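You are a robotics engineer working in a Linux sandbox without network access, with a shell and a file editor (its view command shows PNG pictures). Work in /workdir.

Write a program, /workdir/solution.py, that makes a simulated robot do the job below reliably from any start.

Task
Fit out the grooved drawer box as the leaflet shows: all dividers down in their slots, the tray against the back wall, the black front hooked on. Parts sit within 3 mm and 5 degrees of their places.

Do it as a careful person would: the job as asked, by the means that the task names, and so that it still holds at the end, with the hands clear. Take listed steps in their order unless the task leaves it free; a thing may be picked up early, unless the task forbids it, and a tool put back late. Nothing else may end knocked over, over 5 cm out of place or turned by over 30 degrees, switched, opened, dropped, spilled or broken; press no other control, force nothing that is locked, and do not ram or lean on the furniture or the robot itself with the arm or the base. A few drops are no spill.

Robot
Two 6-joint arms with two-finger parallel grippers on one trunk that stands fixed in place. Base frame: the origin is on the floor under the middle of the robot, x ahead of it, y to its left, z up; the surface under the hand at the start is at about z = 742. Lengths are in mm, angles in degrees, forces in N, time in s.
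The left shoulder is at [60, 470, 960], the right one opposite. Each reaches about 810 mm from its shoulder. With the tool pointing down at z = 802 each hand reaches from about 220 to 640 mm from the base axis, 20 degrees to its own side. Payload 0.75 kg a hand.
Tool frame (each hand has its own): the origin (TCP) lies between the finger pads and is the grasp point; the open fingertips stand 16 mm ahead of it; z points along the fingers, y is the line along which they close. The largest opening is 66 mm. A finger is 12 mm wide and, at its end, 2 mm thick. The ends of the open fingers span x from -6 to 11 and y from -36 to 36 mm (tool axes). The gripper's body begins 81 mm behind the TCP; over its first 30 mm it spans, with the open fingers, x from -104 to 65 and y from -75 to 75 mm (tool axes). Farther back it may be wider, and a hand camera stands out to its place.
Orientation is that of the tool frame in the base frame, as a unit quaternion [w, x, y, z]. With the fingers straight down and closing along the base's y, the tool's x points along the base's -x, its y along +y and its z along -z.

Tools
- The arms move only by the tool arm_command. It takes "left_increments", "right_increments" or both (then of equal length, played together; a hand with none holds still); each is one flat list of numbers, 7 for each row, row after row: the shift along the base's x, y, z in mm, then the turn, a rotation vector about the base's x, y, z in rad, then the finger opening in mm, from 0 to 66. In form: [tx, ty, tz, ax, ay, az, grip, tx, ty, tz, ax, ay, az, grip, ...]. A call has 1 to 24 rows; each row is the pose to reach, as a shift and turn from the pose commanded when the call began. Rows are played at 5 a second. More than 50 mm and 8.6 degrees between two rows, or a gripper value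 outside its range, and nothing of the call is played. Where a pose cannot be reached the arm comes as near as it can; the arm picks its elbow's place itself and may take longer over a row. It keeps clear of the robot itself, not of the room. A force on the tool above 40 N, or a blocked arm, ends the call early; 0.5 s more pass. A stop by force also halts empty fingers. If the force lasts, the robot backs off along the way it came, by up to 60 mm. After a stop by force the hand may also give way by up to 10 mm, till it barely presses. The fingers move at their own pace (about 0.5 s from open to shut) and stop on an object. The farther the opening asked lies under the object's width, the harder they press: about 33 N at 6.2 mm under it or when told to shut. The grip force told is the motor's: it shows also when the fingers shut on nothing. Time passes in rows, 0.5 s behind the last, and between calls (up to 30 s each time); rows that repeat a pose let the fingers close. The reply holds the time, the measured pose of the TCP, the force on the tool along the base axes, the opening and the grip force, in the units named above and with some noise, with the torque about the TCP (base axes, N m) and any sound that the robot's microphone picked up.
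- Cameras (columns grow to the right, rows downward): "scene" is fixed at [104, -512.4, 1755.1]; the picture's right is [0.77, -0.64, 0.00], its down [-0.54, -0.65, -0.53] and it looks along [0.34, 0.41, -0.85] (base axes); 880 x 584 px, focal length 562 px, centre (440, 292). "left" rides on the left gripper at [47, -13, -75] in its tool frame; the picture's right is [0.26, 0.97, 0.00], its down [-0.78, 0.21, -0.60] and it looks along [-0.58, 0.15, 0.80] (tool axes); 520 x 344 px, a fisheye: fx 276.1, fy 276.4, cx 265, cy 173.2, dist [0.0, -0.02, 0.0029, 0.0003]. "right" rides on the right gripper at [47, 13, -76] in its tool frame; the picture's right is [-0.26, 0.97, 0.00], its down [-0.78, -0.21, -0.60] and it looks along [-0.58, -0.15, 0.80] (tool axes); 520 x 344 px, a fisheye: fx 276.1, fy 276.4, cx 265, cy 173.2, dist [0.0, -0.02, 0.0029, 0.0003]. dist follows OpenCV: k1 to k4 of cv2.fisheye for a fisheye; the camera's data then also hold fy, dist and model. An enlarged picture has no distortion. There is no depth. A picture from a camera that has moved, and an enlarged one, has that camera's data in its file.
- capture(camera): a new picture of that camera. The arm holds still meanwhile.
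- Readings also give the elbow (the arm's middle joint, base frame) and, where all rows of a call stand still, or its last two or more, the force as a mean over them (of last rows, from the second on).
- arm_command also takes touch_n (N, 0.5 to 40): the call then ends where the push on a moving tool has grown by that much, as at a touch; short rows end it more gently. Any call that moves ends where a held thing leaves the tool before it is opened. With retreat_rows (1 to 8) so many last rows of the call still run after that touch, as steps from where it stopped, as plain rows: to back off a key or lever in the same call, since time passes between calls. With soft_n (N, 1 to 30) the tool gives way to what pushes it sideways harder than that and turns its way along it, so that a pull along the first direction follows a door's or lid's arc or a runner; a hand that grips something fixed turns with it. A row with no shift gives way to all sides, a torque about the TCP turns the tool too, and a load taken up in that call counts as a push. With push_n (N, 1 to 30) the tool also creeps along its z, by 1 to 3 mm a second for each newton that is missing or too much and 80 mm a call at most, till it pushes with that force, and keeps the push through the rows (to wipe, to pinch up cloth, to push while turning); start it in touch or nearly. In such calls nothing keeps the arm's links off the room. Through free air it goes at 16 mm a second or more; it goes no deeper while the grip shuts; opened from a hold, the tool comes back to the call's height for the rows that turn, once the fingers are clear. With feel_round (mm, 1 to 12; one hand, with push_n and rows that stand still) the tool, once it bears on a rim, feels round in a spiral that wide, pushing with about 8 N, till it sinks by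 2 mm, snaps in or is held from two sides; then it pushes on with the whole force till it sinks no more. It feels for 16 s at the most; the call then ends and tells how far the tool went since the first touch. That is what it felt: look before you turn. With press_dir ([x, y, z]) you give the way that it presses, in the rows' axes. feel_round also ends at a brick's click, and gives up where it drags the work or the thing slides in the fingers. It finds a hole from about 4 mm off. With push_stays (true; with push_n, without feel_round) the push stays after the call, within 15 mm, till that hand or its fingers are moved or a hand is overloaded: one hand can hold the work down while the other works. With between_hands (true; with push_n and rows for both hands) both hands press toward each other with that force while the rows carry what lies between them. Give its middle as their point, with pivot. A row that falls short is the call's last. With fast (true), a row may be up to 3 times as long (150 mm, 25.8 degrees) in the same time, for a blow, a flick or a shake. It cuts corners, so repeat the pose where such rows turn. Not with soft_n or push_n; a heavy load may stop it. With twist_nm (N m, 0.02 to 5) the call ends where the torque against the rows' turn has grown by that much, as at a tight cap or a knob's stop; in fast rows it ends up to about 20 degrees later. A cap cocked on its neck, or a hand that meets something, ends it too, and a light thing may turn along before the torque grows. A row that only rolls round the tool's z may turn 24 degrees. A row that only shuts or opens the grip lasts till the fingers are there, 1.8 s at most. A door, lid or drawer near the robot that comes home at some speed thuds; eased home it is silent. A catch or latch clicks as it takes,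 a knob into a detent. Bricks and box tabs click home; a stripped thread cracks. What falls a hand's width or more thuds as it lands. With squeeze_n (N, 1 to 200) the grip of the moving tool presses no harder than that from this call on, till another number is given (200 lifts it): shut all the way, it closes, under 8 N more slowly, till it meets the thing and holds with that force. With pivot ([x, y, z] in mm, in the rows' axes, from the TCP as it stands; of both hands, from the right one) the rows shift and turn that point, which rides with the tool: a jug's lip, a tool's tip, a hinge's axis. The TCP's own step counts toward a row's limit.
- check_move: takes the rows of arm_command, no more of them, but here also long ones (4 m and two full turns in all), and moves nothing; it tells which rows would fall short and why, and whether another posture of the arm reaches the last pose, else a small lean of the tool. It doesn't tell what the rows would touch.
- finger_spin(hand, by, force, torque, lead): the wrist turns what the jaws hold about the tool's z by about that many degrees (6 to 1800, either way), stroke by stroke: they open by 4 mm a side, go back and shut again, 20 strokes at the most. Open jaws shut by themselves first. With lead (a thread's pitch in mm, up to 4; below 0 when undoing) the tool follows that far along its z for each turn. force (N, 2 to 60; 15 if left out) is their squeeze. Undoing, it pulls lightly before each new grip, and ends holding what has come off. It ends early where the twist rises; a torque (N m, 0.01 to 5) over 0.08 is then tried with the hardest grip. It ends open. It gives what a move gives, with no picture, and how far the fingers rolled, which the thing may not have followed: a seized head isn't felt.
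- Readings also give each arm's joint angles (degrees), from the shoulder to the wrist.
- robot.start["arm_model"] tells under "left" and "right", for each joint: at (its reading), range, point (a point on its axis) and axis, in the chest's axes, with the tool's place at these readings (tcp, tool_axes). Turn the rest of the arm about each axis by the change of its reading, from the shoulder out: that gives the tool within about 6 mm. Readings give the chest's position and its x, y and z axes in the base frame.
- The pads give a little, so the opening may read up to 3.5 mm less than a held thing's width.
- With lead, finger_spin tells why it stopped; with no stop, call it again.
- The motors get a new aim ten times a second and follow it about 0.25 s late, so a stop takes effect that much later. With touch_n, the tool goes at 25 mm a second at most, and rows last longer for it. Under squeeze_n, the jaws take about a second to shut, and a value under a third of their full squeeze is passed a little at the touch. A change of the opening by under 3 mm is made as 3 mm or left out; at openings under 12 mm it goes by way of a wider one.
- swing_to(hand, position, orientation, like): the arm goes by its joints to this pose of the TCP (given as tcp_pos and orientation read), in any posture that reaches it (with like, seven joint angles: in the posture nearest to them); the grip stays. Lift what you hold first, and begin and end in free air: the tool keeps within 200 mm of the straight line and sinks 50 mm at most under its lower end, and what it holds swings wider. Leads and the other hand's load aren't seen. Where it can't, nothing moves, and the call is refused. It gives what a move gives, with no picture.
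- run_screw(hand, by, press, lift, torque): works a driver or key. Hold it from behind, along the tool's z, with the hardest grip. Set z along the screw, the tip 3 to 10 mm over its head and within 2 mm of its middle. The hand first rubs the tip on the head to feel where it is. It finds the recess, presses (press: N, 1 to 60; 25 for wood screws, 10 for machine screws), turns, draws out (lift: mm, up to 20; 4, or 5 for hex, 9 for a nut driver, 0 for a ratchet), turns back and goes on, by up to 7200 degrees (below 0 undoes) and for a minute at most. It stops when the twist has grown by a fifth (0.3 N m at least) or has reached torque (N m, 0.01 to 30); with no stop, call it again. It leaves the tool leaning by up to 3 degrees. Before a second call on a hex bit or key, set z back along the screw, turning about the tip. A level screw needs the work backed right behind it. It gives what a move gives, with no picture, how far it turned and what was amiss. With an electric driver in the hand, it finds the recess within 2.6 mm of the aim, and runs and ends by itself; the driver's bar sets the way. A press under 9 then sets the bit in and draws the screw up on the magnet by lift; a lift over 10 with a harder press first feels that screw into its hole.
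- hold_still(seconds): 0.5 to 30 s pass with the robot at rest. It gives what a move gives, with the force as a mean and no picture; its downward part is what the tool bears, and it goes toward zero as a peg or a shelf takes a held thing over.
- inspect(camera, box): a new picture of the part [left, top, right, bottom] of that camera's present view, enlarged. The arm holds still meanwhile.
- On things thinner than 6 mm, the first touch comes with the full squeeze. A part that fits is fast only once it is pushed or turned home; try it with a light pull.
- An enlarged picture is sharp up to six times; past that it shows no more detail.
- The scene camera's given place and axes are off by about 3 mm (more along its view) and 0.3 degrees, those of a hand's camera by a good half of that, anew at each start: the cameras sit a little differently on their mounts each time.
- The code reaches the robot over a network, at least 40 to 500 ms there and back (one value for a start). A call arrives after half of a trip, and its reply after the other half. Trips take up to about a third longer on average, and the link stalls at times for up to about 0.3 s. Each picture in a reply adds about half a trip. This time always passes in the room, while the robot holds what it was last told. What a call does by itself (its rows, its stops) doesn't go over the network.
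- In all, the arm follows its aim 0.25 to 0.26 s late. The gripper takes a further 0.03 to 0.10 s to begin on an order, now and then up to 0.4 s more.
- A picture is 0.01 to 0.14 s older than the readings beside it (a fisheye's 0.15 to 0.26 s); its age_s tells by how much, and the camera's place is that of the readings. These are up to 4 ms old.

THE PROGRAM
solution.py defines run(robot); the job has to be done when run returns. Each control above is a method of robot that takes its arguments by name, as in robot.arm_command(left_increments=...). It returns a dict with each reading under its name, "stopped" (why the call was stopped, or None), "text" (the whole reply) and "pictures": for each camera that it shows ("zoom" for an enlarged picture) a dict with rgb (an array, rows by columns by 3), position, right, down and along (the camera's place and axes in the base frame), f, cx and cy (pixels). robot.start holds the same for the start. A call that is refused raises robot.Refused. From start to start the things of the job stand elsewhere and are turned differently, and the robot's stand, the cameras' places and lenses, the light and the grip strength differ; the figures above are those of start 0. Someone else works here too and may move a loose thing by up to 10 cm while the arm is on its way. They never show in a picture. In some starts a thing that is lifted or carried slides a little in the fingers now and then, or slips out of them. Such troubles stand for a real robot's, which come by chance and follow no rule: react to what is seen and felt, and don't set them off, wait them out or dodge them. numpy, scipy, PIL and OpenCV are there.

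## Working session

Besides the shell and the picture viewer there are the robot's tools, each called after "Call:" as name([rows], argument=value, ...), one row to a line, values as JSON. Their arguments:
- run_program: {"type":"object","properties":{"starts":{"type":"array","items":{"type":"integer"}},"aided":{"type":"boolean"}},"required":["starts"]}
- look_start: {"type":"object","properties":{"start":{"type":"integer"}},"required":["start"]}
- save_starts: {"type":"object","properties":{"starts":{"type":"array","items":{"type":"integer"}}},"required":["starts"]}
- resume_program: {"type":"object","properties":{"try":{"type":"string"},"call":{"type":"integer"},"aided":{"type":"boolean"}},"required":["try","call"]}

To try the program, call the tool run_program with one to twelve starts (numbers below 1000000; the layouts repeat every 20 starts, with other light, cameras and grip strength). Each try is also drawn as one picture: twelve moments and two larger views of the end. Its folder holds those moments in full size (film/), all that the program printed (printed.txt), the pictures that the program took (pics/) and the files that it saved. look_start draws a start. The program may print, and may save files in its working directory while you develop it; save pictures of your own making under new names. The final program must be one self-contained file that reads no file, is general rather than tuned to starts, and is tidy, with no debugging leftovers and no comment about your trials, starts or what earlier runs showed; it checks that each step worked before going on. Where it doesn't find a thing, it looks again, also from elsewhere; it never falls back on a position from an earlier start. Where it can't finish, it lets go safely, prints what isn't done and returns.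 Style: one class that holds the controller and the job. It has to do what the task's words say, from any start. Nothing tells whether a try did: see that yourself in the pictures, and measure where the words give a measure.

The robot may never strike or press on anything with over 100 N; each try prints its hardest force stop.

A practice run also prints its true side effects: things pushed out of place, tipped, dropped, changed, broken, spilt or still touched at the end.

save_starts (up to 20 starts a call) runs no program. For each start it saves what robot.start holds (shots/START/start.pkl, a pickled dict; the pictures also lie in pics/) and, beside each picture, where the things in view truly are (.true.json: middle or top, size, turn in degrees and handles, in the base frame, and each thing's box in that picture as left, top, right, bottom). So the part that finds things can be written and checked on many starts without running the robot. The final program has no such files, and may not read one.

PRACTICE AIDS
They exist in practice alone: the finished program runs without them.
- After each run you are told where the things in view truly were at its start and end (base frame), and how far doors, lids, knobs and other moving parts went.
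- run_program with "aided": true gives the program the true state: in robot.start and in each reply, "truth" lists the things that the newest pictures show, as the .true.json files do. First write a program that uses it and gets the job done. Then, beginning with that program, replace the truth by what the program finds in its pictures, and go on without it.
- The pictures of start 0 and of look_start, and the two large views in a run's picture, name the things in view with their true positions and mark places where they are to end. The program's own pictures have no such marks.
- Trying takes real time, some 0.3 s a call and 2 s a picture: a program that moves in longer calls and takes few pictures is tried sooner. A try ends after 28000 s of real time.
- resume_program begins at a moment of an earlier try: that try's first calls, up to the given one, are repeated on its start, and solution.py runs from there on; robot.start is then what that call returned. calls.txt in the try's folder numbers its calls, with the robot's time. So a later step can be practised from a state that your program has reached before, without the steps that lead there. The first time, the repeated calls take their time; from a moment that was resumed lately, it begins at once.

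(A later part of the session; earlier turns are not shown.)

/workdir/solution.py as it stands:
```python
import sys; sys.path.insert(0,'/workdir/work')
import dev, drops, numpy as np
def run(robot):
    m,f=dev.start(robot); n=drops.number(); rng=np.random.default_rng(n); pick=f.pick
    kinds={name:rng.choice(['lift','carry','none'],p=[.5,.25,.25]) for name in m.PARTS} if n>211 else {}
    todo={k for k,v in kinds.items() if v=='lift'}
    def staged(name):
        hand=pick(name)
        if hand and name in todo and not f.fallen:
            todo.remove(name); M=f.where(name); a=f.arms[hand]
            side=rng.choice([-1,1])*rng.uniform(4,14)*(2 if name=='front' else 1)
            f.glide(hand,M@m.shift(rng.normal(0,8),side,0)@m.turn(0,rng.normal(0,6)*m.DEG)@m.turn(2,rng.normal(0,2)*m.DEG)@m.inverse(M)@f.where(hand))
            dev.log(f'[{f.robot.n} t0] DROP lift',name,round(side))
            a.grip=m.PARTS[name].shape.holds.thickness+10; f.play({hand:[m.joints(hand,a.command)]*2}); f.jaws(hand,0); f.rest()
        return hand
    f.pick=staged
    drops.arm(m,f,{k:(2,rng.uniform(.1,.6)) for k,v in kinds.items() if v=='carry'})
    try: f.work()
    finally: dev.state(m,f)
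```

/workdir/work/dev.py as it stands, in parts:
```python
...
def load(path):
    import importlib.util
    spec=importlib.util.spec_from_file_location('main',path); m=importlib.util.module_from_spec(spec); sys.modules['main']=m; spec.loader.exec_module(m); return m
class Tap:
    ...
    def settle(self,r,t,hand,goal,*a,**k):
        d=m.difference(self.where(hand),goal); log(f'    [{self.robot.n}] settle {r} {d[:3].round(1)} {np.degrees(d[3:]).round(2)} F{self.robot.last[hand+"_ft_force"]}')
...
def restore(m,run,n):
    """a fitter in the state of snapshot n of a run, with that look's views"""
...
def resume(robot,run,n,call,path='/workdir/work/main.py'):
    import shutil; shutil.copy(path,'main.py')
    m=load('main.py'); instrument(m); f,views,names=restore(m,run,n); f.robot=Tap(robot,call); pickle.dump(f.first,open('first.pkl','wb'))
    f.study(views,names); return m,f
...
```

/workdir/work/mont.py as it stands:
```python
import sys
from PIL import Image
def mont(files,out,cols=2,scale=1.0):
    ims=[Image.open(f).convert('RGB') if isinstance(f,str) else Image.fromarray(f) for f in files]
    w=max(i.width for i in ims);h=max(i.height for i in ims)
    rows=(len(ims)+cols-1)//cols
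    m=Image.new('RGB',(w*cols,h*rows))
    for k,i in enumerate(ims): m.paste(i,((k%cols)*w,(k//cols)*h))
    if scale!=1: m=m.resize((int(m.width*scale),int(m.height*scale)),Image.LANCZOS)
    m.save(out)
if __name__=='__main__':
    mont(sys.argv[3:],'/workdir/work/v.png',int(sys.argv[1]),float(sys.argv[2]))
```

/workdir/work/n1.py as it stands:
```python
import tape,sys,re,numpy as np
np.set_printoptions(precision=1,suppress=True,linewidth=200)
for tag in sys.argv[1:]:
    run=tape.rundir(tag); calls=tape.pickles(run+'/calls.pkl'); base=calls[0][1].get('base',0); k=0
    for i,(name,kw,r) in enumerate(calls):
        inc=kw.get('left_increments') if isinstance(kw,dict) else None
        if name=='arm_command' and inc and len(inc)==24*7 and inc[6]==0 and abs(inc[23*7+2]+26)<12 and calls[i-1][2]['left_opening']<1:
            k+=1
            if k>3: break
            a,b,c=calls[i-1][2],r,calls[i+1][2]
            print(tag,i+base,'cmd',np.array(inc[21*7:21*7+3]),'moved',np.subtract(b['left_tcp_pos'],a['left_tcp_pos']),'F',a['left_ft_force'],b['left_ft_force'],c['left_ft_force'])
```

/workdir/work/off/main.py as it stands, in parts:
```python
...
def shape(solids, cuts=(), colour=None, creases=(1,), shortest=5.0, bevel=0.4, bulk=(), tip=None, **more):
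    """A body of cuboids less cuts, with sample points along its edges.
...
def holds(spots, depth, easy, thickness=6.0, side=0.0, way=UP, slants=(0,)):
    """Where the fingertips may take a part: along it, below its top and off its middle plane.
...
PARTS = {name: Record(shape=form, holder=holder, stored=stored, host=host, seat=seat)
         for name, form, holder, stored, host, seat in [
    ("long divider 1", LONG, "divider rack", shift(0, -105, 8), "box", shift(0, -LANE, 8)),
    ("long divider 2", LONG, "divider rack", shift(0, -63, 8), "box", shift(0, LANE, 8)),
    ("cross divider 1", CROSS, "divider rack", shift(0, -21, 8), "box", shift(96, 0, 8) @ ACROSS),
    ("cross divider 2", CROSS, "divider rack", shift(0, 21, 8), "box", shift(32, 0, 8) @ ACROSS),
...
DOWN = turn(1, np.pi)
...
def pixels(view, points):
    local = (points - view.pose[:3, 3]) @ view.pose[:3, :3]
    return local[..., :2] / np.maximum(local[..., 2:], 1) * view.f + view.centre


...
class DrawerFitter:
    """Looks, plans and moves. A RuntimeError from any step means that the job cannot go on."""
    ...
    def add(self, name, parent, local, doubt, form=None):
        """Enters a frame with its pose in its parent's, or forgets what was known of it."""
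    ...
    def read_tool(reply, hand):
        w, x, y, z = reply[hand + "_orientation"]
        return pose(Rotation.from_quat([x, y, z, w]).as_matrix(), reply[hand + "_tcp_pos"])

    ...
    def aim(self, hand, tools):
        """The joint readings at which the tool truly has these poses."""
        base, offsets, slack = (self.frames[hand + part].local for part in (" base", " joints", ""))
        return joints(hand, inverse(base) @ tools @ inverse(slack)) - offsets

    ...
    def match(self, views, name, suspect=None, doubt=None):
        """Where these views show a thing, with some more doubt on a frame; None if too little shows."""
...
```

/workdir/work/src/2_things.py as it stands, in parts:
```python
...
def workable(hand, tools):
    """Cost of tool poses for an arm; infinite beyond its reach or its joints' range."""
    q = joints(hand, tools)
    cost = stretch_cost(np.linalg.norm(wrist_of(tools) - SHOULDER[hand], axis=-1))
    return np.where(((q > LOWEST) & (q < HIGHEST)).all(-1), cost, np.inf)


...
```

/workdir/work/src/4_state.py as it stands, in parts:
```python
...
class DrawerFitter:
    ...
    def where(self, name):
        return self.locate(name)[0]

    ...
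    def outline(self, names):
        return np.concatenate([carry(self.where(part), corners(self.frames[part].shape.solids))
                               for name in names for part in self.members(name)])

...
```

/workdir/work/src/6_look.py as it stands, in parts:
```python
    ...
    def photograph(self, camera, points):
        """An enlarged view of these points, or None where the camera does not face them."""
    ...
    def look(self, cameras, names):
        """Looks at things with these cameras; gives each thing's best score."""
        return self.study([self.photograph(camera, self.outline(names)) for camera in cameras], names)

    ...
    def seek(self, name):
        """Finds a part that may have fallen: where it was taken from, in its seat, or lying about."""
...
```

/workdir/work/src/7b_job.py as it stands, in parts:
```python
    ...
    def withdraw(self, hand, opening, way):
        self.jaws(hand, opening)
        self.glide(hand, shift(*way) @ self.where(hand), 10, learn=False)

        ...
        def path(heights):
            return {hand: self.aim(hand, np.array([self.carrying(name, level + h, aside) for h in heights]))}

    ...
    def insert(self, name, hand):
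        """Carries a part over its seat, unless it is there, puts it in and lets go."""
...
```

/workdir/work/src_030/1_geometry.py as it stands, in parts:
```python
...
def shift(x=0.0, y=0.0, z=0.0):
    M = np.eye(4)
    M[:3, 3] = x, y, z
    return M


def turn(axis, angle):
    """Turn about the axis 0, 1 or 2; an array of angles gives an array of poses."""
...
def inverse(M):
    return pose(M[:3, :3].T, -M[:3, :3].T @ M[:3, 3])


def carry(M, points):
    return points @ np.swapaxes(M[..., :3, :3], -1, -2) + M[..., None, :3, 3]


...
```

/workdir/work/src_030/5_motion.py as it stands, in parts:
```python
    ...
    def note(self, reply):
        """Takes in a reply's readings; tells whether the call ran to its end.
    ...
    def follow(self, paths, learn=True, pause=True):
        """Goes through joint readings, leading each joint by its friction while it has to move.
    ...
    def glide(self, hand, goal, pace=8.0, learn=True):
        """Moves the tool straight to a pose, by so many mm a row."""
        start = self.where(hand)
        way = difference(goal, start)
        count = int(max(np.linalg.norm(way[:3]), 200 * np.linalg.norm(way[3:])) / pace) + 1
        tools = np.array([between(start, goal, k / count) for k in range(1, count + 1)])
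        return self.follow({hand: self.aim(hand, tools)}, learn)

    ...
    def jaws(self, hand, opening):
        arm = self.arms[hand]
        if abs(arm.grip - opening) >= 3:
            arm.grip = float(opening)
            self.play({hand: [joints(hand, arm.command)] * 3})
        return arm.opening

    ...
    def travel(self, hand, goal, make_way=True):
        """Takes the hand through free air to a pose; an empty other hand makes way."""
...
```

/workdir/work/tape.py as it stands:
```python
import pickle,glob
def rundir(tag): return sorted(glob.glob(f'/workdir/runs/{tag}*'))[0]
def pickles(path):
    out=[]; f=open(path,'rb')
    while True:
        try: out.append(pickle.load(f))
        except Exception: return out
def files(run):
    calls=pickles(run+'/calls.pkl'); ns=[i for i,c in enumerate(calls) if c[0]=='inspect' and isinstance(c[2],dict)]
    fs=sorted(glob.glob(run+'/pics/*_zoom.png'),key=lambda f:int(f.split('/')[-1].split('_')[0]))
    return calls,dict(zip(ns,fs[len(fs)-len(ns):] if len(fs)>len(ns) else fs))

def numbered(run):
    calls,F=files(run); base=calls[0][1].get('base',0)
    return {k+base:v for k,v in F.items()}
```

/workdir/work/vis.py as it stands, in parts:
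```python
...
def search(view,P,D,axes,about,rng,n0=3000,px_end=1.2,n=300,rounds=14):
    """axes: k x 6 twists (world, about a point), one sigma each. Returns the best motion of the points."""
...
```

```bash
cd /workdir/work; awk '/\[934 t/,/\[981 t/' ../runs/035_start213/log.txt | grep -v "cross divider 1: " | cut -c1-200; python3 n1.py 035_start213 035_start216 031 032 035_start212
```

```text
[934 t2036] seek cross divider 1
[935 t2038] travel left [ 390.  472. 1214.]
[937 t2050] travel right [ 316.  163. 1100.]
    #943s box: 0.55 n33 d[ 0. -0. -0.][-0. -0.  0.]
    #941l box: 0.88 n41 d[ 1.6 -0.   0.3][ 0.  -0.2 -0. ]
    #942r box: hidden
    #943s divider rack: 0.51 n217 d[ 0. -0.  0.][-0. -0. -0.]
    #943s divider rack wide: 0.52 n217 d[-0.1 -0.1  0. ][-0.   0.  -0.1]
    #941l divider rack: 0.64 n205 d[ 0.3 -0.1 -0. ][ 0.   0.  -0.2]
    #942r divider rack: 0.55 n218 d[-0.8 -0.1 -0.3][-0.   0.1 -0. ]
    #943s front holder: hidden
    #941l front holder: hidden
    #942r front holder: hidden
    #943s small holder: hidden
    #941l small holder: hidden
    #942r small holder: hidden
   seek -> box cross divider 1 [574. 417. 767.] tilt 86 truth cross divider [578.0, 415.0, 765.0] 90 5.4s
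[947 t2073] pick cross divider 1
   any_grip None
[947 t2073] make_room cross divider 1
[947 t2073] nudge cross divider 1
   bearing left tip [ 0. -3. 21.] z [ 0.    1.   -0.07] slide [ -4. -30.   0.] 38.8s
[947 t2073] travel left [574. 417. 881.] True
    #951s box: 0.83 n486 d[ 0. -0.  0.][ 0. -0.  0.]
    #952l box: 0.96 n35 d[ 0.7 -0.2  0.5][-0.  -0.1 -0. ]
    [954] jaws left 0.0 23.0N
    [955] settle True [ 0.6 -0.5  2. ] [-0.1  -0.23 -0.09] F[-6.4, 0.6, -0.2]
    [957] jaws left 0.0 23.6N
[959 t2135] seek cross divider 1
[959 t2135] travel left [ 433.  330. 1191.]
[961 t2146] travel right [ 267.  123. 1068.]
    #966s box: 0.56 n46 d[ 0. -0. -0.][ 0. -0.  0.]
    #964l box: 0.92 n38 d[-0.2  0.8  0.3][ 0.1  0.  -0. ]
    #965r box: hidden
    #966s divider rack: 0.52 n217 d[ 0. -0.  0.][-0. -0. -0.]
    #966s divider rack wide: 0.55 n217 d[-0.1 -0.1  0. ][-0.   0.  -0.2]
    #964l divider rack: 0.64 n153 d[-0.2  0.1  0.4][ 0.   0.1 -0. ]
    #965r divider rack: 0.61 n210 d[ 0.6 -0.1  0.3][ 0.  -0.  -0.1]
    #966s front holder: hidden
    #964l front holder: hidden
    #965r front holder: hidden
    #966s small holder: hidden
    #964l small holder: hidden
    #965r small holder: hidden
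   seek -> box cross divider 1 [573. 412. 765.] tilt 90 truth cross divider [576.0, 410.0, 765.0] 90 4.6s
   pick -> None 49.3s
[970 t2163] pick cross divider 1
   any_grip None
[970 t2163] make_room cross divider 1
[970 t2163] nudge cross divider 1
   bearing left tip [ 0. -3. 21.] z [ 0.  1. -0.] slide [ -2. -30.   0.] 29.7s
[970 t2163] travel left [573. 412. 879.] True
    #973s box: 0.83 n492 d[ 0. -0.  0.][ 0. -0. -0.]
    #974l box: 0.97 n24 d[ 0.4 -0.3  0.1][-0. -0. -0.]
    [976] jaws left 0.0 26.0N
    [977] settle True [ 0.7 -0.2  0.3] [ 0.06 -0.07  0.24] F[3.7, -1.5, -1.0]
    [979] jaws left 0.0 26.0N
[981 t2222] seek cross divider 1
035_start213 956 cmd [ -3.6 -31.4 -26.5] moved [ -2.1 -29.6 -24. ] F [-6.4, 0.6, -0.2] [4.5, 0.3, 0.8] [1.4, -0.1, 0.7]
035_start213 978 cmd [ -2.4 -31.6 -32.1] moved [  0.5 -26.5 -20.4] F [3.7, -1.5, -1.0] [-3.1, 1.4, 3.4] [1.9, 1.3, 4.5]
035_start213 1000 cmd [ -0.8 -21.5 -32.3] moved [  1.4 -17.1 -22.4] F [1.4, -0.3, -1.3] [-3.9, 1.2, 0.4] [11.0, -0.7, 1.8]
035_start216 344 cmd [ -5.1 -31.1 -31.4] moved [ -0.4 -24.6 -21.3] F [-2.1, 0.3, -1.5] [-9.7, 5.2, 5.4] [4.1, 0.5, -0.1]
035_start216 367 cmd [ 15.7  13.  -31.1] moved [ 15.    3.5 -21.4] F [1.8, -0.9, -1.6] [-12.2, 0.8, 9.2] [0.8, -1.9, 4.1]
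035_start216 390 cmd [ 15.9  12.9 -31.1] moved [ 16.    3.  -20.6] F [2.2, -1.1, -0.9] [-11.8, -0.6, 8.8] [4.0, -3.5, 3.5]
031 244 cmd [  3.8 -31.2 -30.6] moved [ 13.  -20.1 -19.3] F [1.6, -0.9, -1.4] [-10.9, 8.8, 11.2] [2.4, 0.8, 7.6]
032 202 cmd [ 26.3 -30.6 -30.1] moved [ 29.2 -26.8 -20.4] F [2.5, -0.4, -0.9] [-13.6, 8.1, 7.7] [-3.2, 2.1, 5.8]
035_start212 301 cmd [  2.1 -42.9 -32.6] moved [  7.4 -37.8 -19.8] F [-2.9, -0.2, -2.0] [-13.3, 4.3, 7.1] [11.6, -1.9, 4.2]
```

```bash
cd /workdir/work; awk '/\[325 t/,/\[349 t/' ../runs/035_start216/log.txt | grep -v "cross divider 1: " | cut -c1-200; ls ../runs/035_start216/fits | tr '\n' ' '; sed -n 325,348p ../runs/035_start216/calls.txt | cut -c1-100
```

```text
[325 t745] seek cross divider 1
[326 t747] travel left [ 460.  243. 1157.]
[328 t756] travel right [ 251.  106. 1135.]
    #332s box: hidden
    #330l box: 0.78 n52 d[-0.  -0.  -0.1][-0.  0. -0.]
    #331r box: 0.86 n28 d[-0.3  0.8  0.2][ 0.1  0.  -0.1]
    #332s divider rack: 0.63 n235 d[-0.  0.  0.][ 0.  0. -0.]
    #330l divider rack: 0.56 n174 d[-0.   0.1  0.2][ 0.   0.1 -0.1]
    #331r divider rack: 0.59 n228 d[-0.1  0.1  0.4][ 0.1  0.1 -0.1]
    #332s front holder: hidden
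    #330l front holder: hidden
    #331r front holder: hidden
    #332s small holder: hidden
    #330l small holder: hidden
    #331r small holder: hidden
   seek -> box cross divider 1 [513. 362. 766.] tilt 91 truth cross divider [508.0, 360.0, 765.0] 90 3.4s
[336 t766] pick cross divider 1
   any_grip None
[336 t766] make_room cross divider 1
[336 t766] nudge cross divider 1
   bearing left tip [ 0. -3. 21.] z [0.   1.   0.02] slide [ -4. -30.   0.] 44.1s
[336 t766] travel left [513. 362. 880.] True
    #339s box: 0.87 n426 d[ 0. -0. -0.][-0. -0.  0.]
    #340l box: hidden
    [342] jaws left 0.0 19.8N
    [343] settle True [ 0.4  0.4 -0.3] [0.23 0.06 0.  ] F[-2.1, 0.3, -1.5]
    [345] jaws left 0.0 20.1N
[347 t824] seek cross divider 1
[347 t824] travel left [ 455.  315. 1097.]
[349 t836] travel right [ 460.   72. 1102.]
all.pkl s101.pkl s106.pkl s114.pkl s119.pkl s124.pkl s129.pkl s134.pkl s139.pkl s145.pkl s152.pkl s157.pkl s173.pkl s183.pkl s188.pkl s197.pkl s199.pkl s204.pkl s215.pkl s222.pkl s224.pkl s231.pkl s238.pkl s243.pkl s248.pkl s253.pkl s258.pkl s263.pkl s268.pkl s274.pkl s281.pkl s286.pkl s302.pkl s311.pkl s316.pkl s330.pkl s339.pkl s353.pkl s362.pkl s376.pkl s385.pkl s399.pkl s408.pkl s422.pkl s431.pkl s445.pkl s454.pkl s468.pkl s478.pkl s48.pkl s491.pkl s500.pkl s514.pkl s522.pkl s535.pkl s54.pkl s544.pkl s549.pkl s59.pkl s65.pkl s76.pkl s81.pkl s86.pkl s99.pkl 325 745.3 s arm_command
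326 747.3 s arm_command
327 753.6 s arm_command
328 755.7 s arm_command
329 758.6 s arm_command
330 759.0 s inspect
331 759.6 s inspect
332 760.2 s inspect
333 761.8 s hold_still
334 763.2 s hold_still
335 764.7 s hold_still
336 766.1 s hold_still
337 801.9 s arm_command
338 804.8 s arm_command
339 805.1 s inspect
340 805.9 s inspect
341 807.5 s hold_still
342 809.4 s arm_command
343 812.2 s arm_command
344 817.9 s arm_command
345 819.0 s arm_command
346 821.9 s arm_command
347 823.8 s arm_command
348 830.2 s arm_command
```

```bash
cd /workdir/work; cat > sol_x1.py <<'E'
import sys; sys.path.insert(0,'/workdir/work')
import dev, drops, numpy as np
def run(robot):
    m,f=dev.resume(robot,'035_start216',330,332); name='cross divider 1'
    P=m.PARTS[name]; M=f.where(P.holder)@P.stored; M[:3,3]=510,360,790
    f.add(name,None,M,m.FALLEN); f.seek(name); R=f.where('divider rack')
    def truth():
        f.photograph('scene',f.outline([name]))
        c=f.outline([name]).mean(0); return np.array(min(f.robot.truth,key=lambda x:np.linalg.norm(x['centre']-c))['centre'])
    hand='left'
    for bear,lean,roll,opening,push in (12,0,0,0,0),(12,20,0,0,0),(12,0,20,0,0),(12,0,0,20,0),(0,0,0,0,8),(20,0,0,0,0):
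        a=truth(); c=f.outline([name]).mean(0); loc=m.carry(m.inverse(R),c[None])[0]
        way=R[:3,1]*(-20 if loc[1]>-20 else 20)
        tool=m.shift(*c[:2],768)@m.turn(2,np.arctan2(R[1,0],R[0,0]))@m.turn(1,lean*m.DEG)@m.turn(0,roll*m.DEG)@m.DOWN@m.inverse(m.FINGERTIP)
        if not np.isfinite(m.workable(hand,tool)): tool=tool@m.HALF_TURN
        f.travel(hand,m.shift(z=60)@tool); f.jaws(hand,opening); f.glide(hand,m.shift(z=20)@tool,15); f.settle(hand,m.shift(z=20)@tool,2.0)
        f.glide(hand,m.shift(z=-bear)@tool,4,learn=False); F0=f.robot.last['left_ft_force']; z0=(f.where(hand)@m.FINGERTIP)[:3,3]
        if push:
            inc=[float(v) for k in range(1,13) for v in (*(way*k/12),0,0,0,opening)]
            f.note(f.robot.arm_command(left_increments=[0,0,0,0,0,0,opening]*5,push_n=push)); F0=f.robot.last['left_ft_force']
            f.note(f.robot.arm_command(left_increments=inc,push_n=push)); f.arms[hand].adrift=True
        else: f.follow({hand:f.aim(hand,np.array([m.shift(*way*k/12-bear*m.UP)@tool for k in range(1,13)]))},learn=False)
        F1=f.robot.last['left_ft_force']; z1=(f.where(hand)@m.FINGERTIP)[:3,3]
        f.withdraw(hand,opening,70*m.UP); f.jaws(hand,66); b=truth()
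        print((bear,lean,roll,opening,push),'way',way.round(0),'tip',z0.round(1),(z1-z0).round(1),'F',F0,F1,'part',b-a)
        f.add(name,None,m.shift(*(b-a))@f.where(name),m.FALLEN); f.look(['scene','left camera'],[name])
E
cp sol_x1.py ../solution.py
```

```text
(no output)
```

Call:
resume_program(try="035_start216", call=332, aided=true)

```text
start 216: the program ran to its end; ended at 947 s after 92 calls; force stops 2, the hardest at 40 N; side effects: none; picture: runs/036_start216/film.png
truly, at the start (base frame, mm): grooved drawer box middle [495.0, 10.0, 784.0], turned 170.0 degrees; long divider middle [497.0, 261.0, 769.0], turned -7.0 degrees; cross divider middle [507.0, 344.0, 769.0], turned -7.0 degrees; short divider middle [518.0, 428.0, 769.0], turned -7.0 degrees; long divider middle [502.0, 303.0, 769.0], turned -7.0 degrees; cross divider middle [513.0, 386.0, 769.0], turned -7.0 degrees; short divider middle [523.0, 469.0, 769.0], turned -7.0 degrees; top tray middle [625.0, -431.0, 755.0], turned -95.0 degrees; tray divider middle [409.0, -418.0, 761.0], turned 33.0 degrees; tray divider middle [433.0, -454.0, 761.0], turned 33.0 degrees; hook-on drawer front middle [429.0, -294.0, 805.0], turned -92.0 degrees; front holder middle [429.0, -295.0, 754.0], turned -92.0 degrees; small holder middle [421.0, -436.0, 747.0], turned -57.0 degrees; divider holder middle [510.0, 365.0, 751.0], turned -97.0 degrees
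truly, at the end (base frame, mm): grooved drawer box middle [402.0, 54.0, 784.0], turned -172.0 degrees; long divider middle [396.0, 90.0, 771.0], turned 8.0 degrees; cross divider middle [510.0, 342.0, 765.0], turned -5.0 degrees; short divider middle [520.0, 426.0, 769.0], turned -7.0 degrees; long divider middle [408.0, 17.0, 771.0], turned 8.0 degrees; cross divider middle [515.0, 385.0, 769.0], turned -8.0 degrees; short divider middle [525.0, 468.0, 769.0], turned -7.0 degrees; top tray middle [625.0, -431.0, 755.0], turned -95.0 degrees; tray divider middle [409.0, -418.0, 761.0], turned 33.0 degrees; tray divider middle [433.0, -454.0, 761.0], turned 33.0 degrees; hook-on drawer front middle [429.0, -294.0, 805.0], turned -92.0 degrees; divider holder middle [512.0, 364.0, 751.0], turned -97.0 degrees; drawer leaflet middle [818.0, 106.0, 873.0], turned -84.0 degrees
truly, parts that move: white mailer left inner wall turns from 90 (shut) to 0 (open) degrees: 0 at the start, 0 to 0 on the way, 0 at the end; white mailer left wall top turns from 90 (shut) to 0 (open) degrees: 0 at the start, 0 to 0 on the way, 0 at the end; white mailer left front ear turns from 90 (shut) to 0 (open) degrees: -0 at the start, -0 to -0 on the way, -0 at the end
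(12, 0, 0, 0, 0) way [ -3. -20.  -0.] tip [518.1 363.  767.5] [  1.8 -16.5   0.1] F [-4.4, 1.4, 12.8] [7.8, -0.5, 9.7] part [0. 0. 0.]
(12, 20, 0, 0, 0) way [ -3. -20.  -0.] tip [517.9 360.2 768.8] [ 5.1 -0.7  0. ] F [-6.3, 1.7, 13.7] [4.1, 4.9, 13.3] part [0. 0. 0.]
(12, 0, 20, 0, 0) way [ -3. -20.  -0.] tip [521.2 359.6 770.4] [ 5.1 -4.1  0.6] F [-4.1, 0.5, 16.1] [6.6, 1.2, 12.7] part [0. 0. 0.]
(12, 0, 0, 20, 0) way [ -3. -20.  -0.] tip [521.2 356.6 767.9] [ 5.  -4.5  0. ] F [-4.7, 1.6, 12.9] [2.2, 3.2, 12.8] part [0. 0. 0.]
(0, 0, 0, 0, 8) way [ -3. -20.  -0.] tip [476.6 361.6 767.6] [ 5.6 -8.7  0. ] F [-5.8, 1.2, 15.7] [-8.4, 6.8, 11.5] part [0. 0. 0.]
(20, 0, 0, 0, 0) way [ -3. -20.  -0.] tip [480.4 358.9 768.2] [ 3.4 -0.1 -0.1] F [2.0, -0.6, -0.4] [9.4, -2.9, 1.6] part [0. 0. 0.]
```

```bash
cd /workdir/work; grep -E "STOPPED|cross divider 1: |settle" ../runs/036_start216/log.txt | tail -42 | cut -c1-170; ls ../runs/036_start216/pics | tail -30 | tr '\n' ' '
```

```text
    #337l #338r cross divider 1: 0.20 n201 d[-1.6  0.5 -0. ][-2.9 -0.  -0.4]
    #337l #338r #339s cross divider 1: hidden
    #337l #338r cross divider 1: 0.27 n214 d[-7.8  0.1 -4. ][ 4.2 -0.2 -0.8]
    #337l #338r cross divider 1: 0.67 n154 d[-0.1  1.5  0.9][-0.2 -0.2  0.5]
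    #337l #338r cross divider 1: 0.59 n160 d[-0.4 -1.5 -0.9][-0.1  0.1 -0.5]
    #337l #338r cross divider 1: 0.67 n157 d[-0.4  2.1  0.8][1.  0.  0.5]
    #337l #338r cross divider 1: 0.63 n159 d[ 0.1 -1.4 -0.8][ 1.   0.  -0.5]
    #337l #338r cross divider 1: 0.66 n156 d[-0.5  0.5  0.7][-0.4  0.  -0.3]
    #337l #338r cross divider 1: 0.65 n159 d[-0.1 -0.8 -0.7][-0.4  0.   0.3]
    #337l #338r cross divider 1: 0.66 n159 d[-0.6  0.7  0.3][-0.1 -0.   0.8]
    #337l #338r cross divider 1: 0.65 n155 d[-0.  -0.9 -0.3][-0.2  0.1 -0.7]
    #337l #338r cross divider 1: 0.62 n160 d[-0.5  0.8  0.4][-0.2 -0.3  0.5]
    #337l #338r cross divider 1: 0.56 n167 d[ 0.  -1.1 -0.5][ 0.1  0.3 -0.5]
    [348] settle True [ 1.   1.3 -1.7] [ 0.02  0.01 -0.16] F[-3.8, 0.5, -3.6]
    #354s cross divider 1: 0.33 n45 d[ 1.4 -0.4 -2.4][ 0.5 -2.8  0.5]
    #355l cross divider 1: 0.27 n68 d[2.8 0.3 0.5][-1.4 -0.8  0.2]
    [360] settle True [ 1.1 -0.1  1.4] [ 0.1  -0.04  0.11] F[-6.1, 2.2, 0.0]
    #366s cross divider 1: 0.39 n37 d[-0.9 -1.1 -6.1][ 3.2 -3.6 -0.4]
    #367l cross divider 1: 0.90 n57 d[ 0.5 -0.8 -0.3][-0.6 -0.4  0.1]
    [374] settle True [-0.5  1.7  0.3] [0.03 0.01 0.04] F[-4.2, 2.3, -0.8]
    #380s cross divider 1: 0.29 n84 d[ 0.3 -1.2 -6.9][ 4.6 -5.3  1.8]
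    #381l cross divider 1: 0.50 n40 d[ 5.   5.5 -6.4][ 0.7  0.4 -0.8]
    [386] settle True [0.7 0.6 1.9] [ 0.08  0.04 -0.02] F[-7.9, 1.8, -1.6]
    #392s cross divider 1: 0.36 n48 d[-3.7  0.4  1. ][-5.9  2.   0.1]
    #393l cross divider 1: 0.78 n52 d[-5.   1.   1.9][-0.9  1.6  5.3]
    [398] settle True [ 1.  -0.1 -1.3] [-0.01  0.01 -0.21] F[-2.5, 0.4, -2.7]
    #406s cross divider 1: 0.81 n43 d[ 0.3 -0.  -0.4][-0.2 -0.2 -0.3]
    #407l cross divider 1: 0.74 n69 d[-5.3  0.2 -1.2][0.6 0.2 2.3]
    [412] settle True [-1.8  0.6 -0.1] [ 0.16 -0.05  0.16] F[-5.6, 1.6, -0.9]
STOPPED 413 arm_command stopped in row 12 (left hand): the force on the tool passed its limit at 40 N (the readings are from after the stop); the commanded pose is now th
STOPPED 416 arm_command stopped in row 4 (left hand): the force on the tool passed its limit at 40 N (the readings are from after the stop); the commanded pose is now the
    #422s cross divider 1: 0.85 n43 d[ 0.7 -0.1 -0.2][-0.6  0.1 -0.2]
    #423l cross divider 1: 0.68 n48 d[-2.7 -0.8  1.3][0.9 0.2 0.4]
429_zoom.json 429_zoom.png 430_zoom.json 430_zoom.png 431_zoom.json 431_zoom.png 433_zoom.json 433_zoom.png 441_zoom.json 441_zoom.png 442_zoom.json 442_zoom.png 444_zoom.json 444_zoom.png 446_zoom.json 446_zoom.png 456_zoom.json 456_zoom.png 457_zoom.json 457_zoom.png 458_zoom.json 458_zoom.png 460_zoom.json 460_zoom.png 473_zoom.json 473_zoom.png 474_zoom.json 474_zoom.png 475_zoom.json 475_zoom.png 
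```

```bash
cd /workdir/work; python3 fits.py 036_start216 337 338 355 367 381 393 -c 3 -raw
```

```text
(no output)
```

View /workdir/work/v.png

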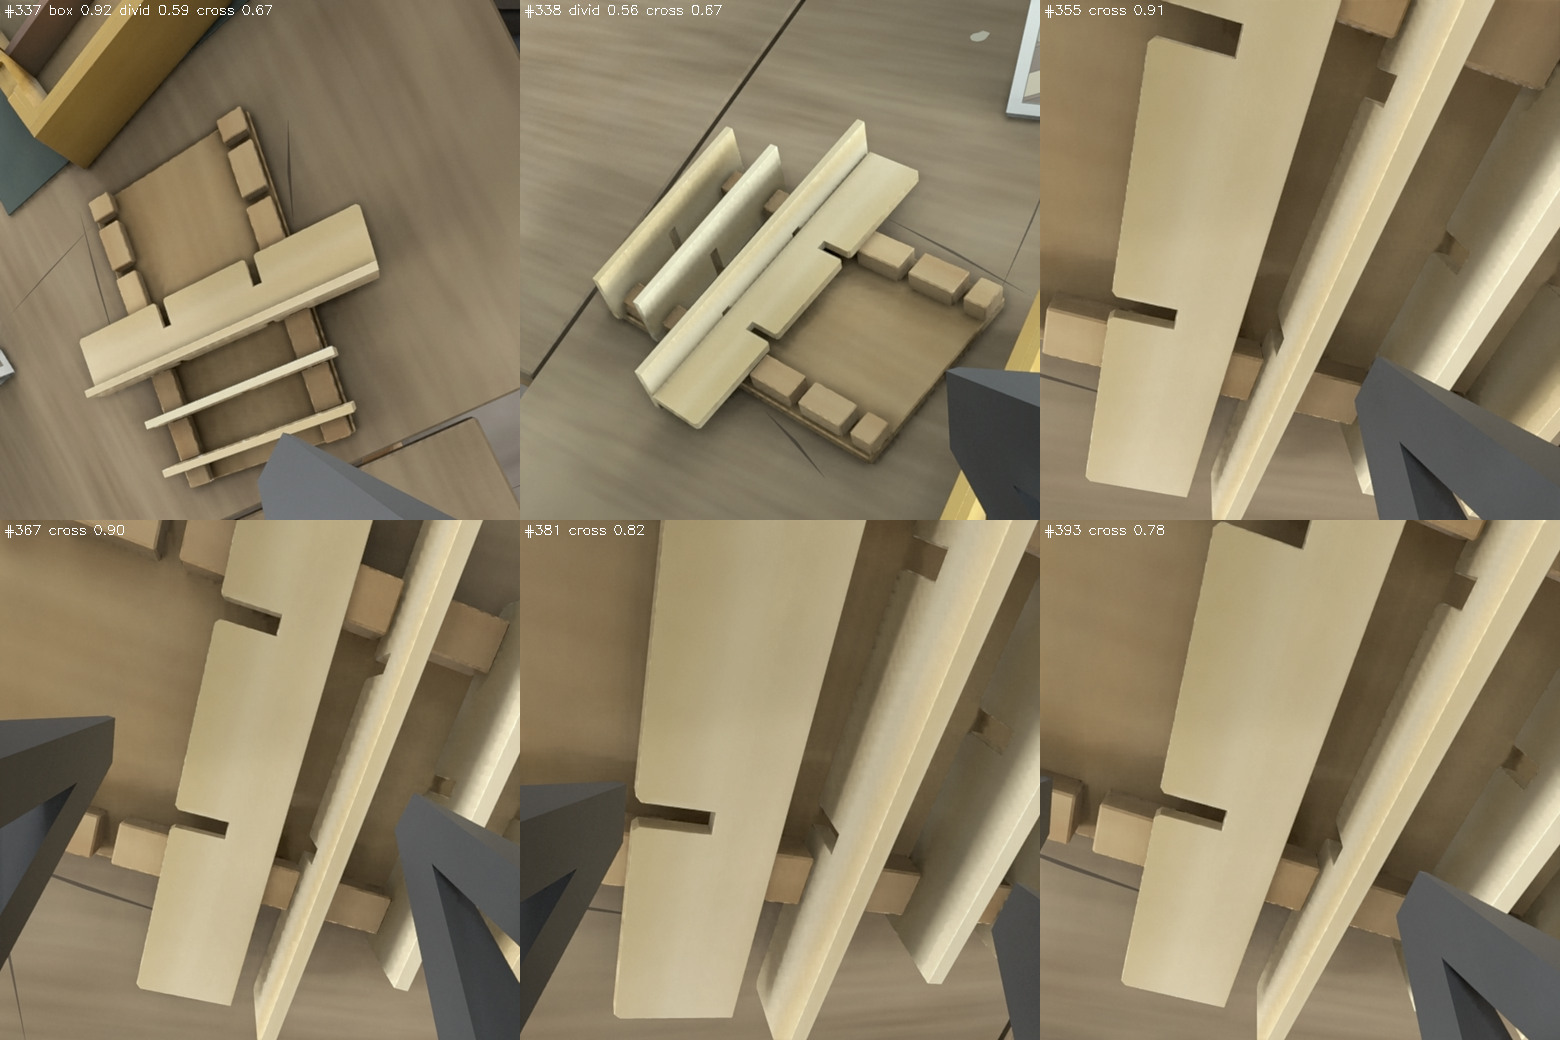

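```bash
cd /workdir/work; cat > seekset.py <<'E'
"""collects the seeks after drops: run, part, snapshots of each attempt, last pose, truth"""
import glob,re,os,pickle,numpy as np,tape,dev
from scipy.spatial.transform import Rotation
m=dev.load('main.py'); out=[]
KIND={'long':'long divider','cross':'cross divider','short':'short divider','tray d':'tray divider','tray':'top tray','front':'hook-on drawer front'}
for run in sorted(glob.glob('/workdir/runs/029_*')+glob.glob('/workdir/runs/035_*')+glob.glob('/workdir/runs/03[7-9]_*')+glob.glob('/workdir/runs/04*')):
    if not os.path.exists(run+'/log.txt'): continue
    L=open(run+'/log.txt').read().split('\n'); calls=tape.pickles(run+'/calls.pkl')
    if calls[0][1].get('base'): continue
    snaps=sorted(int(re.search(r's(\d+)',os.path.basename(p))[1]) for p in glob.glob(run+'/fits/s*.pkl'))
    for i,l in enumerate(L):
        g=re.match(r'\[(\d+) t\d+\] seek (.*)',l)
        if not g: continue
        n,name=int(g[1]),g[2]
        hand=next((h for h in m.HANDS for k in (n-2,n-3) if isinstance(calls[k][2],dict) and calls[k][2].get(h+'_opening',9)<2),None)
        if hand is None or any('nudge' in x for x in L[max(0,i-12):i]): continue
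        end=next((k for k in range(i+1,len(L)) if 'seek ->' in L[k] or re.match(r'\[\d+ t\d+\] (seek|place|pick)',L[k])),len(L))
        ns=sorted({int(x) for x in re.findall(r'#(\d+)',' '.join(L[i:end]))}); ss=[s for s in snaps if s in ns]
        k=next(k for k in (n-2,n-3) if calls[k][2].get(hand+'_opening',9)<2)
        tool=m.DrawerFitter.read_tool(calls[k][2],hand); form=m.PARTS[name].shape; tip=(tool@m.FINGERTIP)[:3,3]
        last=m.shift(*tip)@m.turn(2,np.arctan2(-tool[0,1],tool[1,1]))@m.shift(0,-form.holds.side,form.holds.depth-form.height)
        kind=next(v for a,v in KIND.items() if name.startswith(a))
        f,_,_=dev.restore(m,os.path.basename(run),ss[0]); known=[(f.where(p)@m.shift(z=form.height/2))[:3,3] for p in m.PARTS if p!=name and m.PARTS[p].shape is form]
        T=[t for c in calls[ss[0]:ss[-1]+3] if isinstance(c[2],dict) for t in c[2].get('truth') or [] if t['name']==kind and all(np.linalg.norm(t['centre']-x)>14 for x in known)]
        out.append(dict(run=os.path.basename(run),name=name,snaps=ss,last=last,truth=T[0] if T else None))
        print(len(out)-1,out[-1]['run'],name,ss,'last',tip.round(0),'truth',T and (T[0]['centre'],T[0]['yaw'],T[0]['tilt']),T and np.hypot(*(T[0]['centre']-tip)[:2]).round(0))
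pickle.dump(out,open('seekset.pkl','wb'))
E
python3 seekset.py
```

```text
0 029_start180 long divider 1 [162, 174] last [500. 227. 829.] truth ([504.0, 252.0, 765.0], -2.0, 90) 25.0
1 029_start180 long divider 2 [207] last [463. 286. 833.] truth ([515.0, 260.0, 771.0], -8.0, 90) 58.0
2 029_start180 front [383] last [ 516. -304.  899.] truth ([515.0, -382.0, 782.0], -97.0, 87) 78.0
3 029_start183 long divider 1 [103] last [489. 227. 827.] truth ([487.0, 224.0, 783.0], 8.0, 0) 3.0
4 029_start183 long divider 2 [207] last [492. 271. 834.] truth ([501.0, 294.0, 765.0], 9.0, 90) 25.0
5 029_start183 front [311] last [ 459. -250.  904.] truth ([466.0, -247.0, 825.0], -91.0, 0) 7.0
6 029_start188 long divider 1 [107] last [464. 271. 833.] truth ([462.0, 274.0, 765.0], -11.0, 90) 4.0
7 029_start188 long divider 2 [138] last [417. 310. 835.] truth ([450.0, 280.0, 771.0], -16.0, 90) 44.0
8 029_start194 long divider 1 [112] last [426. 222. 832.] truth ([423.0, 232.0, 765.0], -7.0, 90) 11.0
9 029_start194 long divider 2 [141] last [421. 274. 829.] truth ([421.0, 274.0, 783.0], -5.0, 0) 0.0
10 029_start194 front [275, 284, 295, 306] last [ 398. -356.  901.] truth ([424.0, -416.0, 778.0], -86.0, 60) 65.0
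11 029_start196 long divider 1 [104, 115, 127, 140] last [488. 274. 830.] truth ([480.0, 229.0, 755.0], -7.0, 128) 46.0
12 029_start196 long divider 2 [172] last [505. 299. 834.] truth ([480.0, 229.0, 755.0], -7.0, 128) 74.0
13 029_start199 long divider 1 [105] last [484. 271. 829.] truth ([480.0, 272.0, 783.0], 7.0, 0) 4.0
14 029_start199 long divider 2 [204] last [471. 285. 830.] truth ([465.0, 313.0, 765.0], 5.0, 90) 29.0
15 029_start199 front [276] last [ 491. -279.  893.] truth ([496.0, -316.0, 780.0], -83.0, 87) 38.0
16 035_start212 long divider 1 [107] last [499. 176. 904.] truth ([524.0, 209.0, 830.0], -56.0, 90) 41.0
17 035_start212 long divider 2 [286] last [575. 354. 830.] truth ([569.0, 379.0, 765.0], 5.0, 90) 26.0
18 035_start212 cross divider 1 [494] last [550. 384. 833.] truth ([551.0, 369.0, 765.0], 6.0, 90) 16.0
19 035_start212 short divider 1 [725] last [537. 480. 838.] truth ([562.0, 483.0, 778.0], 1.0, 7) 25.0
20 035_start212 short divider 2 [825] last [566. 529. 827.] truth ([568.0, 526.0, 769.0], 4.0, 0) 4.0
21 035_start212 tray divider 1 [1038, 1049, 1059, 1069] last [ 484. -192.  969.] truth ([528.0, -193.0, 747.0], -177.0, 72) 44.0
22 035_start213 long divider 1 [96, 107] last [450. 184. 943.] truth ([461.0, 169.0, 802.0], 37.0, 90) 19.0
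23 035_start213 long divider 2 [245] last [479. 173. 904.] truth ([476.0, 158.0, 808.0], 6.0, 84) 16.0
24 035_start213 cross divider 1 [941] last [578. 395. 833.] truth ([578.0, 415.0, 765.0], -8.0, 90) 20.0
25 035_start213 cross divider 1 [1104] last [496. 408. 813.] truth ([575.0, 399.0, 765.0], -4.0, 90) 80.0
26 035_start213 cross divider 2 [1316] last [588. 436. 830.] truth ([589.0, 457.0, 765.0], -7.0, 90) 21.0
27 035_start213 short divider 1 [1446] last [615. 475. 830.] truth ([599.0, 498.0, 765.0], -7.0, 90) 28.0
28 035_start213 tray divider 1 [1945] last [ 384. -377.  826.] truth ([417.0, -392.0, 743.0], 31.0, 90) 37.0
29 035_start213 tray divider 2 [2051] last [ 372. -313.  822.] truth ([372.0, -325.0, 758.0], 24.0, 90) 12.0
30 035_start213 front [2232] last [ 494. -252.  889.] truth ([475.0, -312.0, 774.0], -160.0, 87) 63.0
31 035_start214 long divider 1 [103, 115, 124, 135] last [410. 199. 831.] truth ([421.0, 175.0, 756.0], 0.0, 132) 27.0
32 035_start215 long divider 2 [240] last [576. 214. 827.] truth ([586.0, 213.0, 783.0], -3.0, 0) 10.0
33 035_start215 short divider 1 [522] last [541. 235. 883.] truth ([552.0, 221.0, 762.0], -19.0, 88) 18.0
34 035_start215 short divider 2 [644] last [580. 370. 830.] truth ([608.0, 381.0, 765.0], -10.0, 90) 30.0
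35 035_start215 tray [818] last [ 622. -556.  808.] truth ([624.0, -507.0, 755.0], -91.0, 0) 49.0
36 035_start215 tray divider 1 [904, 915, 928, 940] last [ 441. -523.  917.] truth ([482.0, -577.0, 743.0], 45.0, 90) 68.0
37 035_start216 long divider 2 [173] last [468. 226. 887.] truth ([480.0, 231.0, 761.0], -3.0, 0) 13.0
38 035_start216 cross divider 1 [302] last [509. 347. 815.] truth ([508.0, 345.0, 769.0], -7.0, 0) 3.0
39 035_start216 cross divider 1 [330] last [506. 338. 836.] truth ([508.0, 360.0, 765.0], -8.0, 90) 22.0
40 035_start217 long divider 2 [179] last [417. 100. 939.] truth ([430.0, 107.0, 848.0], -68.0, 0) 15.0
41 035_start217 cross divider 1 [295] last [386.  89. 903.] truth ([415.0, 97.0, 826.0], -11.0, 13) 30.0
42 035_start217 cross divider 2 [446] last [440. 106. 904.] truth ([416.0, 129.0, 820.0], -4.0, 52) 33.0
43 035_start217 short divider 1 [551] last [529. 371. 833.] truth ([512.0, 378.0, 783.0], -9.0, 0) 19.0
44 035_start217 tray [749] last [ 511. -337.  970.] truth ([461.0, -353.0, 878.0], 7.0, 0) 52.0
45 035_start217 tray divider 1 [844, 853] last [ 316. -486.  909.] truth ([292.0, -560.0, 743.0], -12.0, 90) 78.0
46 035_start217 front [1076, 1085] last [ 440. -378.  905.] truth ([406.0, -502.0, 766.0], -78.0, 89) 128.0
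```

```bash
cd /workdir/work; cat > seekview.py <<'E'
import sys,pickle,numpy as np,cv2,dev
from mont import mont
m=dev.load('main.py'); C=pickle.load(open('seekset.pkl','rb')); ims=[]
for a in sys.argv[1:]:
    i,k=map(int,a.split('.')); c=C[i]; f,views,_=dev.restore(m,c['run'],c['snaps'][k])
    for v in views:
        im=np.clip((v.rgb/255.)**.75*255,0,255).astype(np.uint8).copy(); u=m.pixels(v,np.array([c['truth']['centre']]))[0]
        cv2.circle(im,tuple(int(x) for x in u),4,(255,0,255),1); s=400/max(im.shape[:2]); im=cv2.resize(im,None,fx=s,fy=s,interpolation=cv2.INTER_AREA)
        cv2.putText(im,f'{a} {v.camera}',(4,14),0,.45,(255,255,255),1); ims.append(im)
    ims+=[np.zeros((10,10,3),np.uint8)]*(3-len(views))
mont(ims,'v.png',3 if len(ims)<=9 else 6)
E
python3 seekview.py 11.0 11.1 31.0 31.1 21.0 21.1 10.0 10.1
```

```text
(no output)
```

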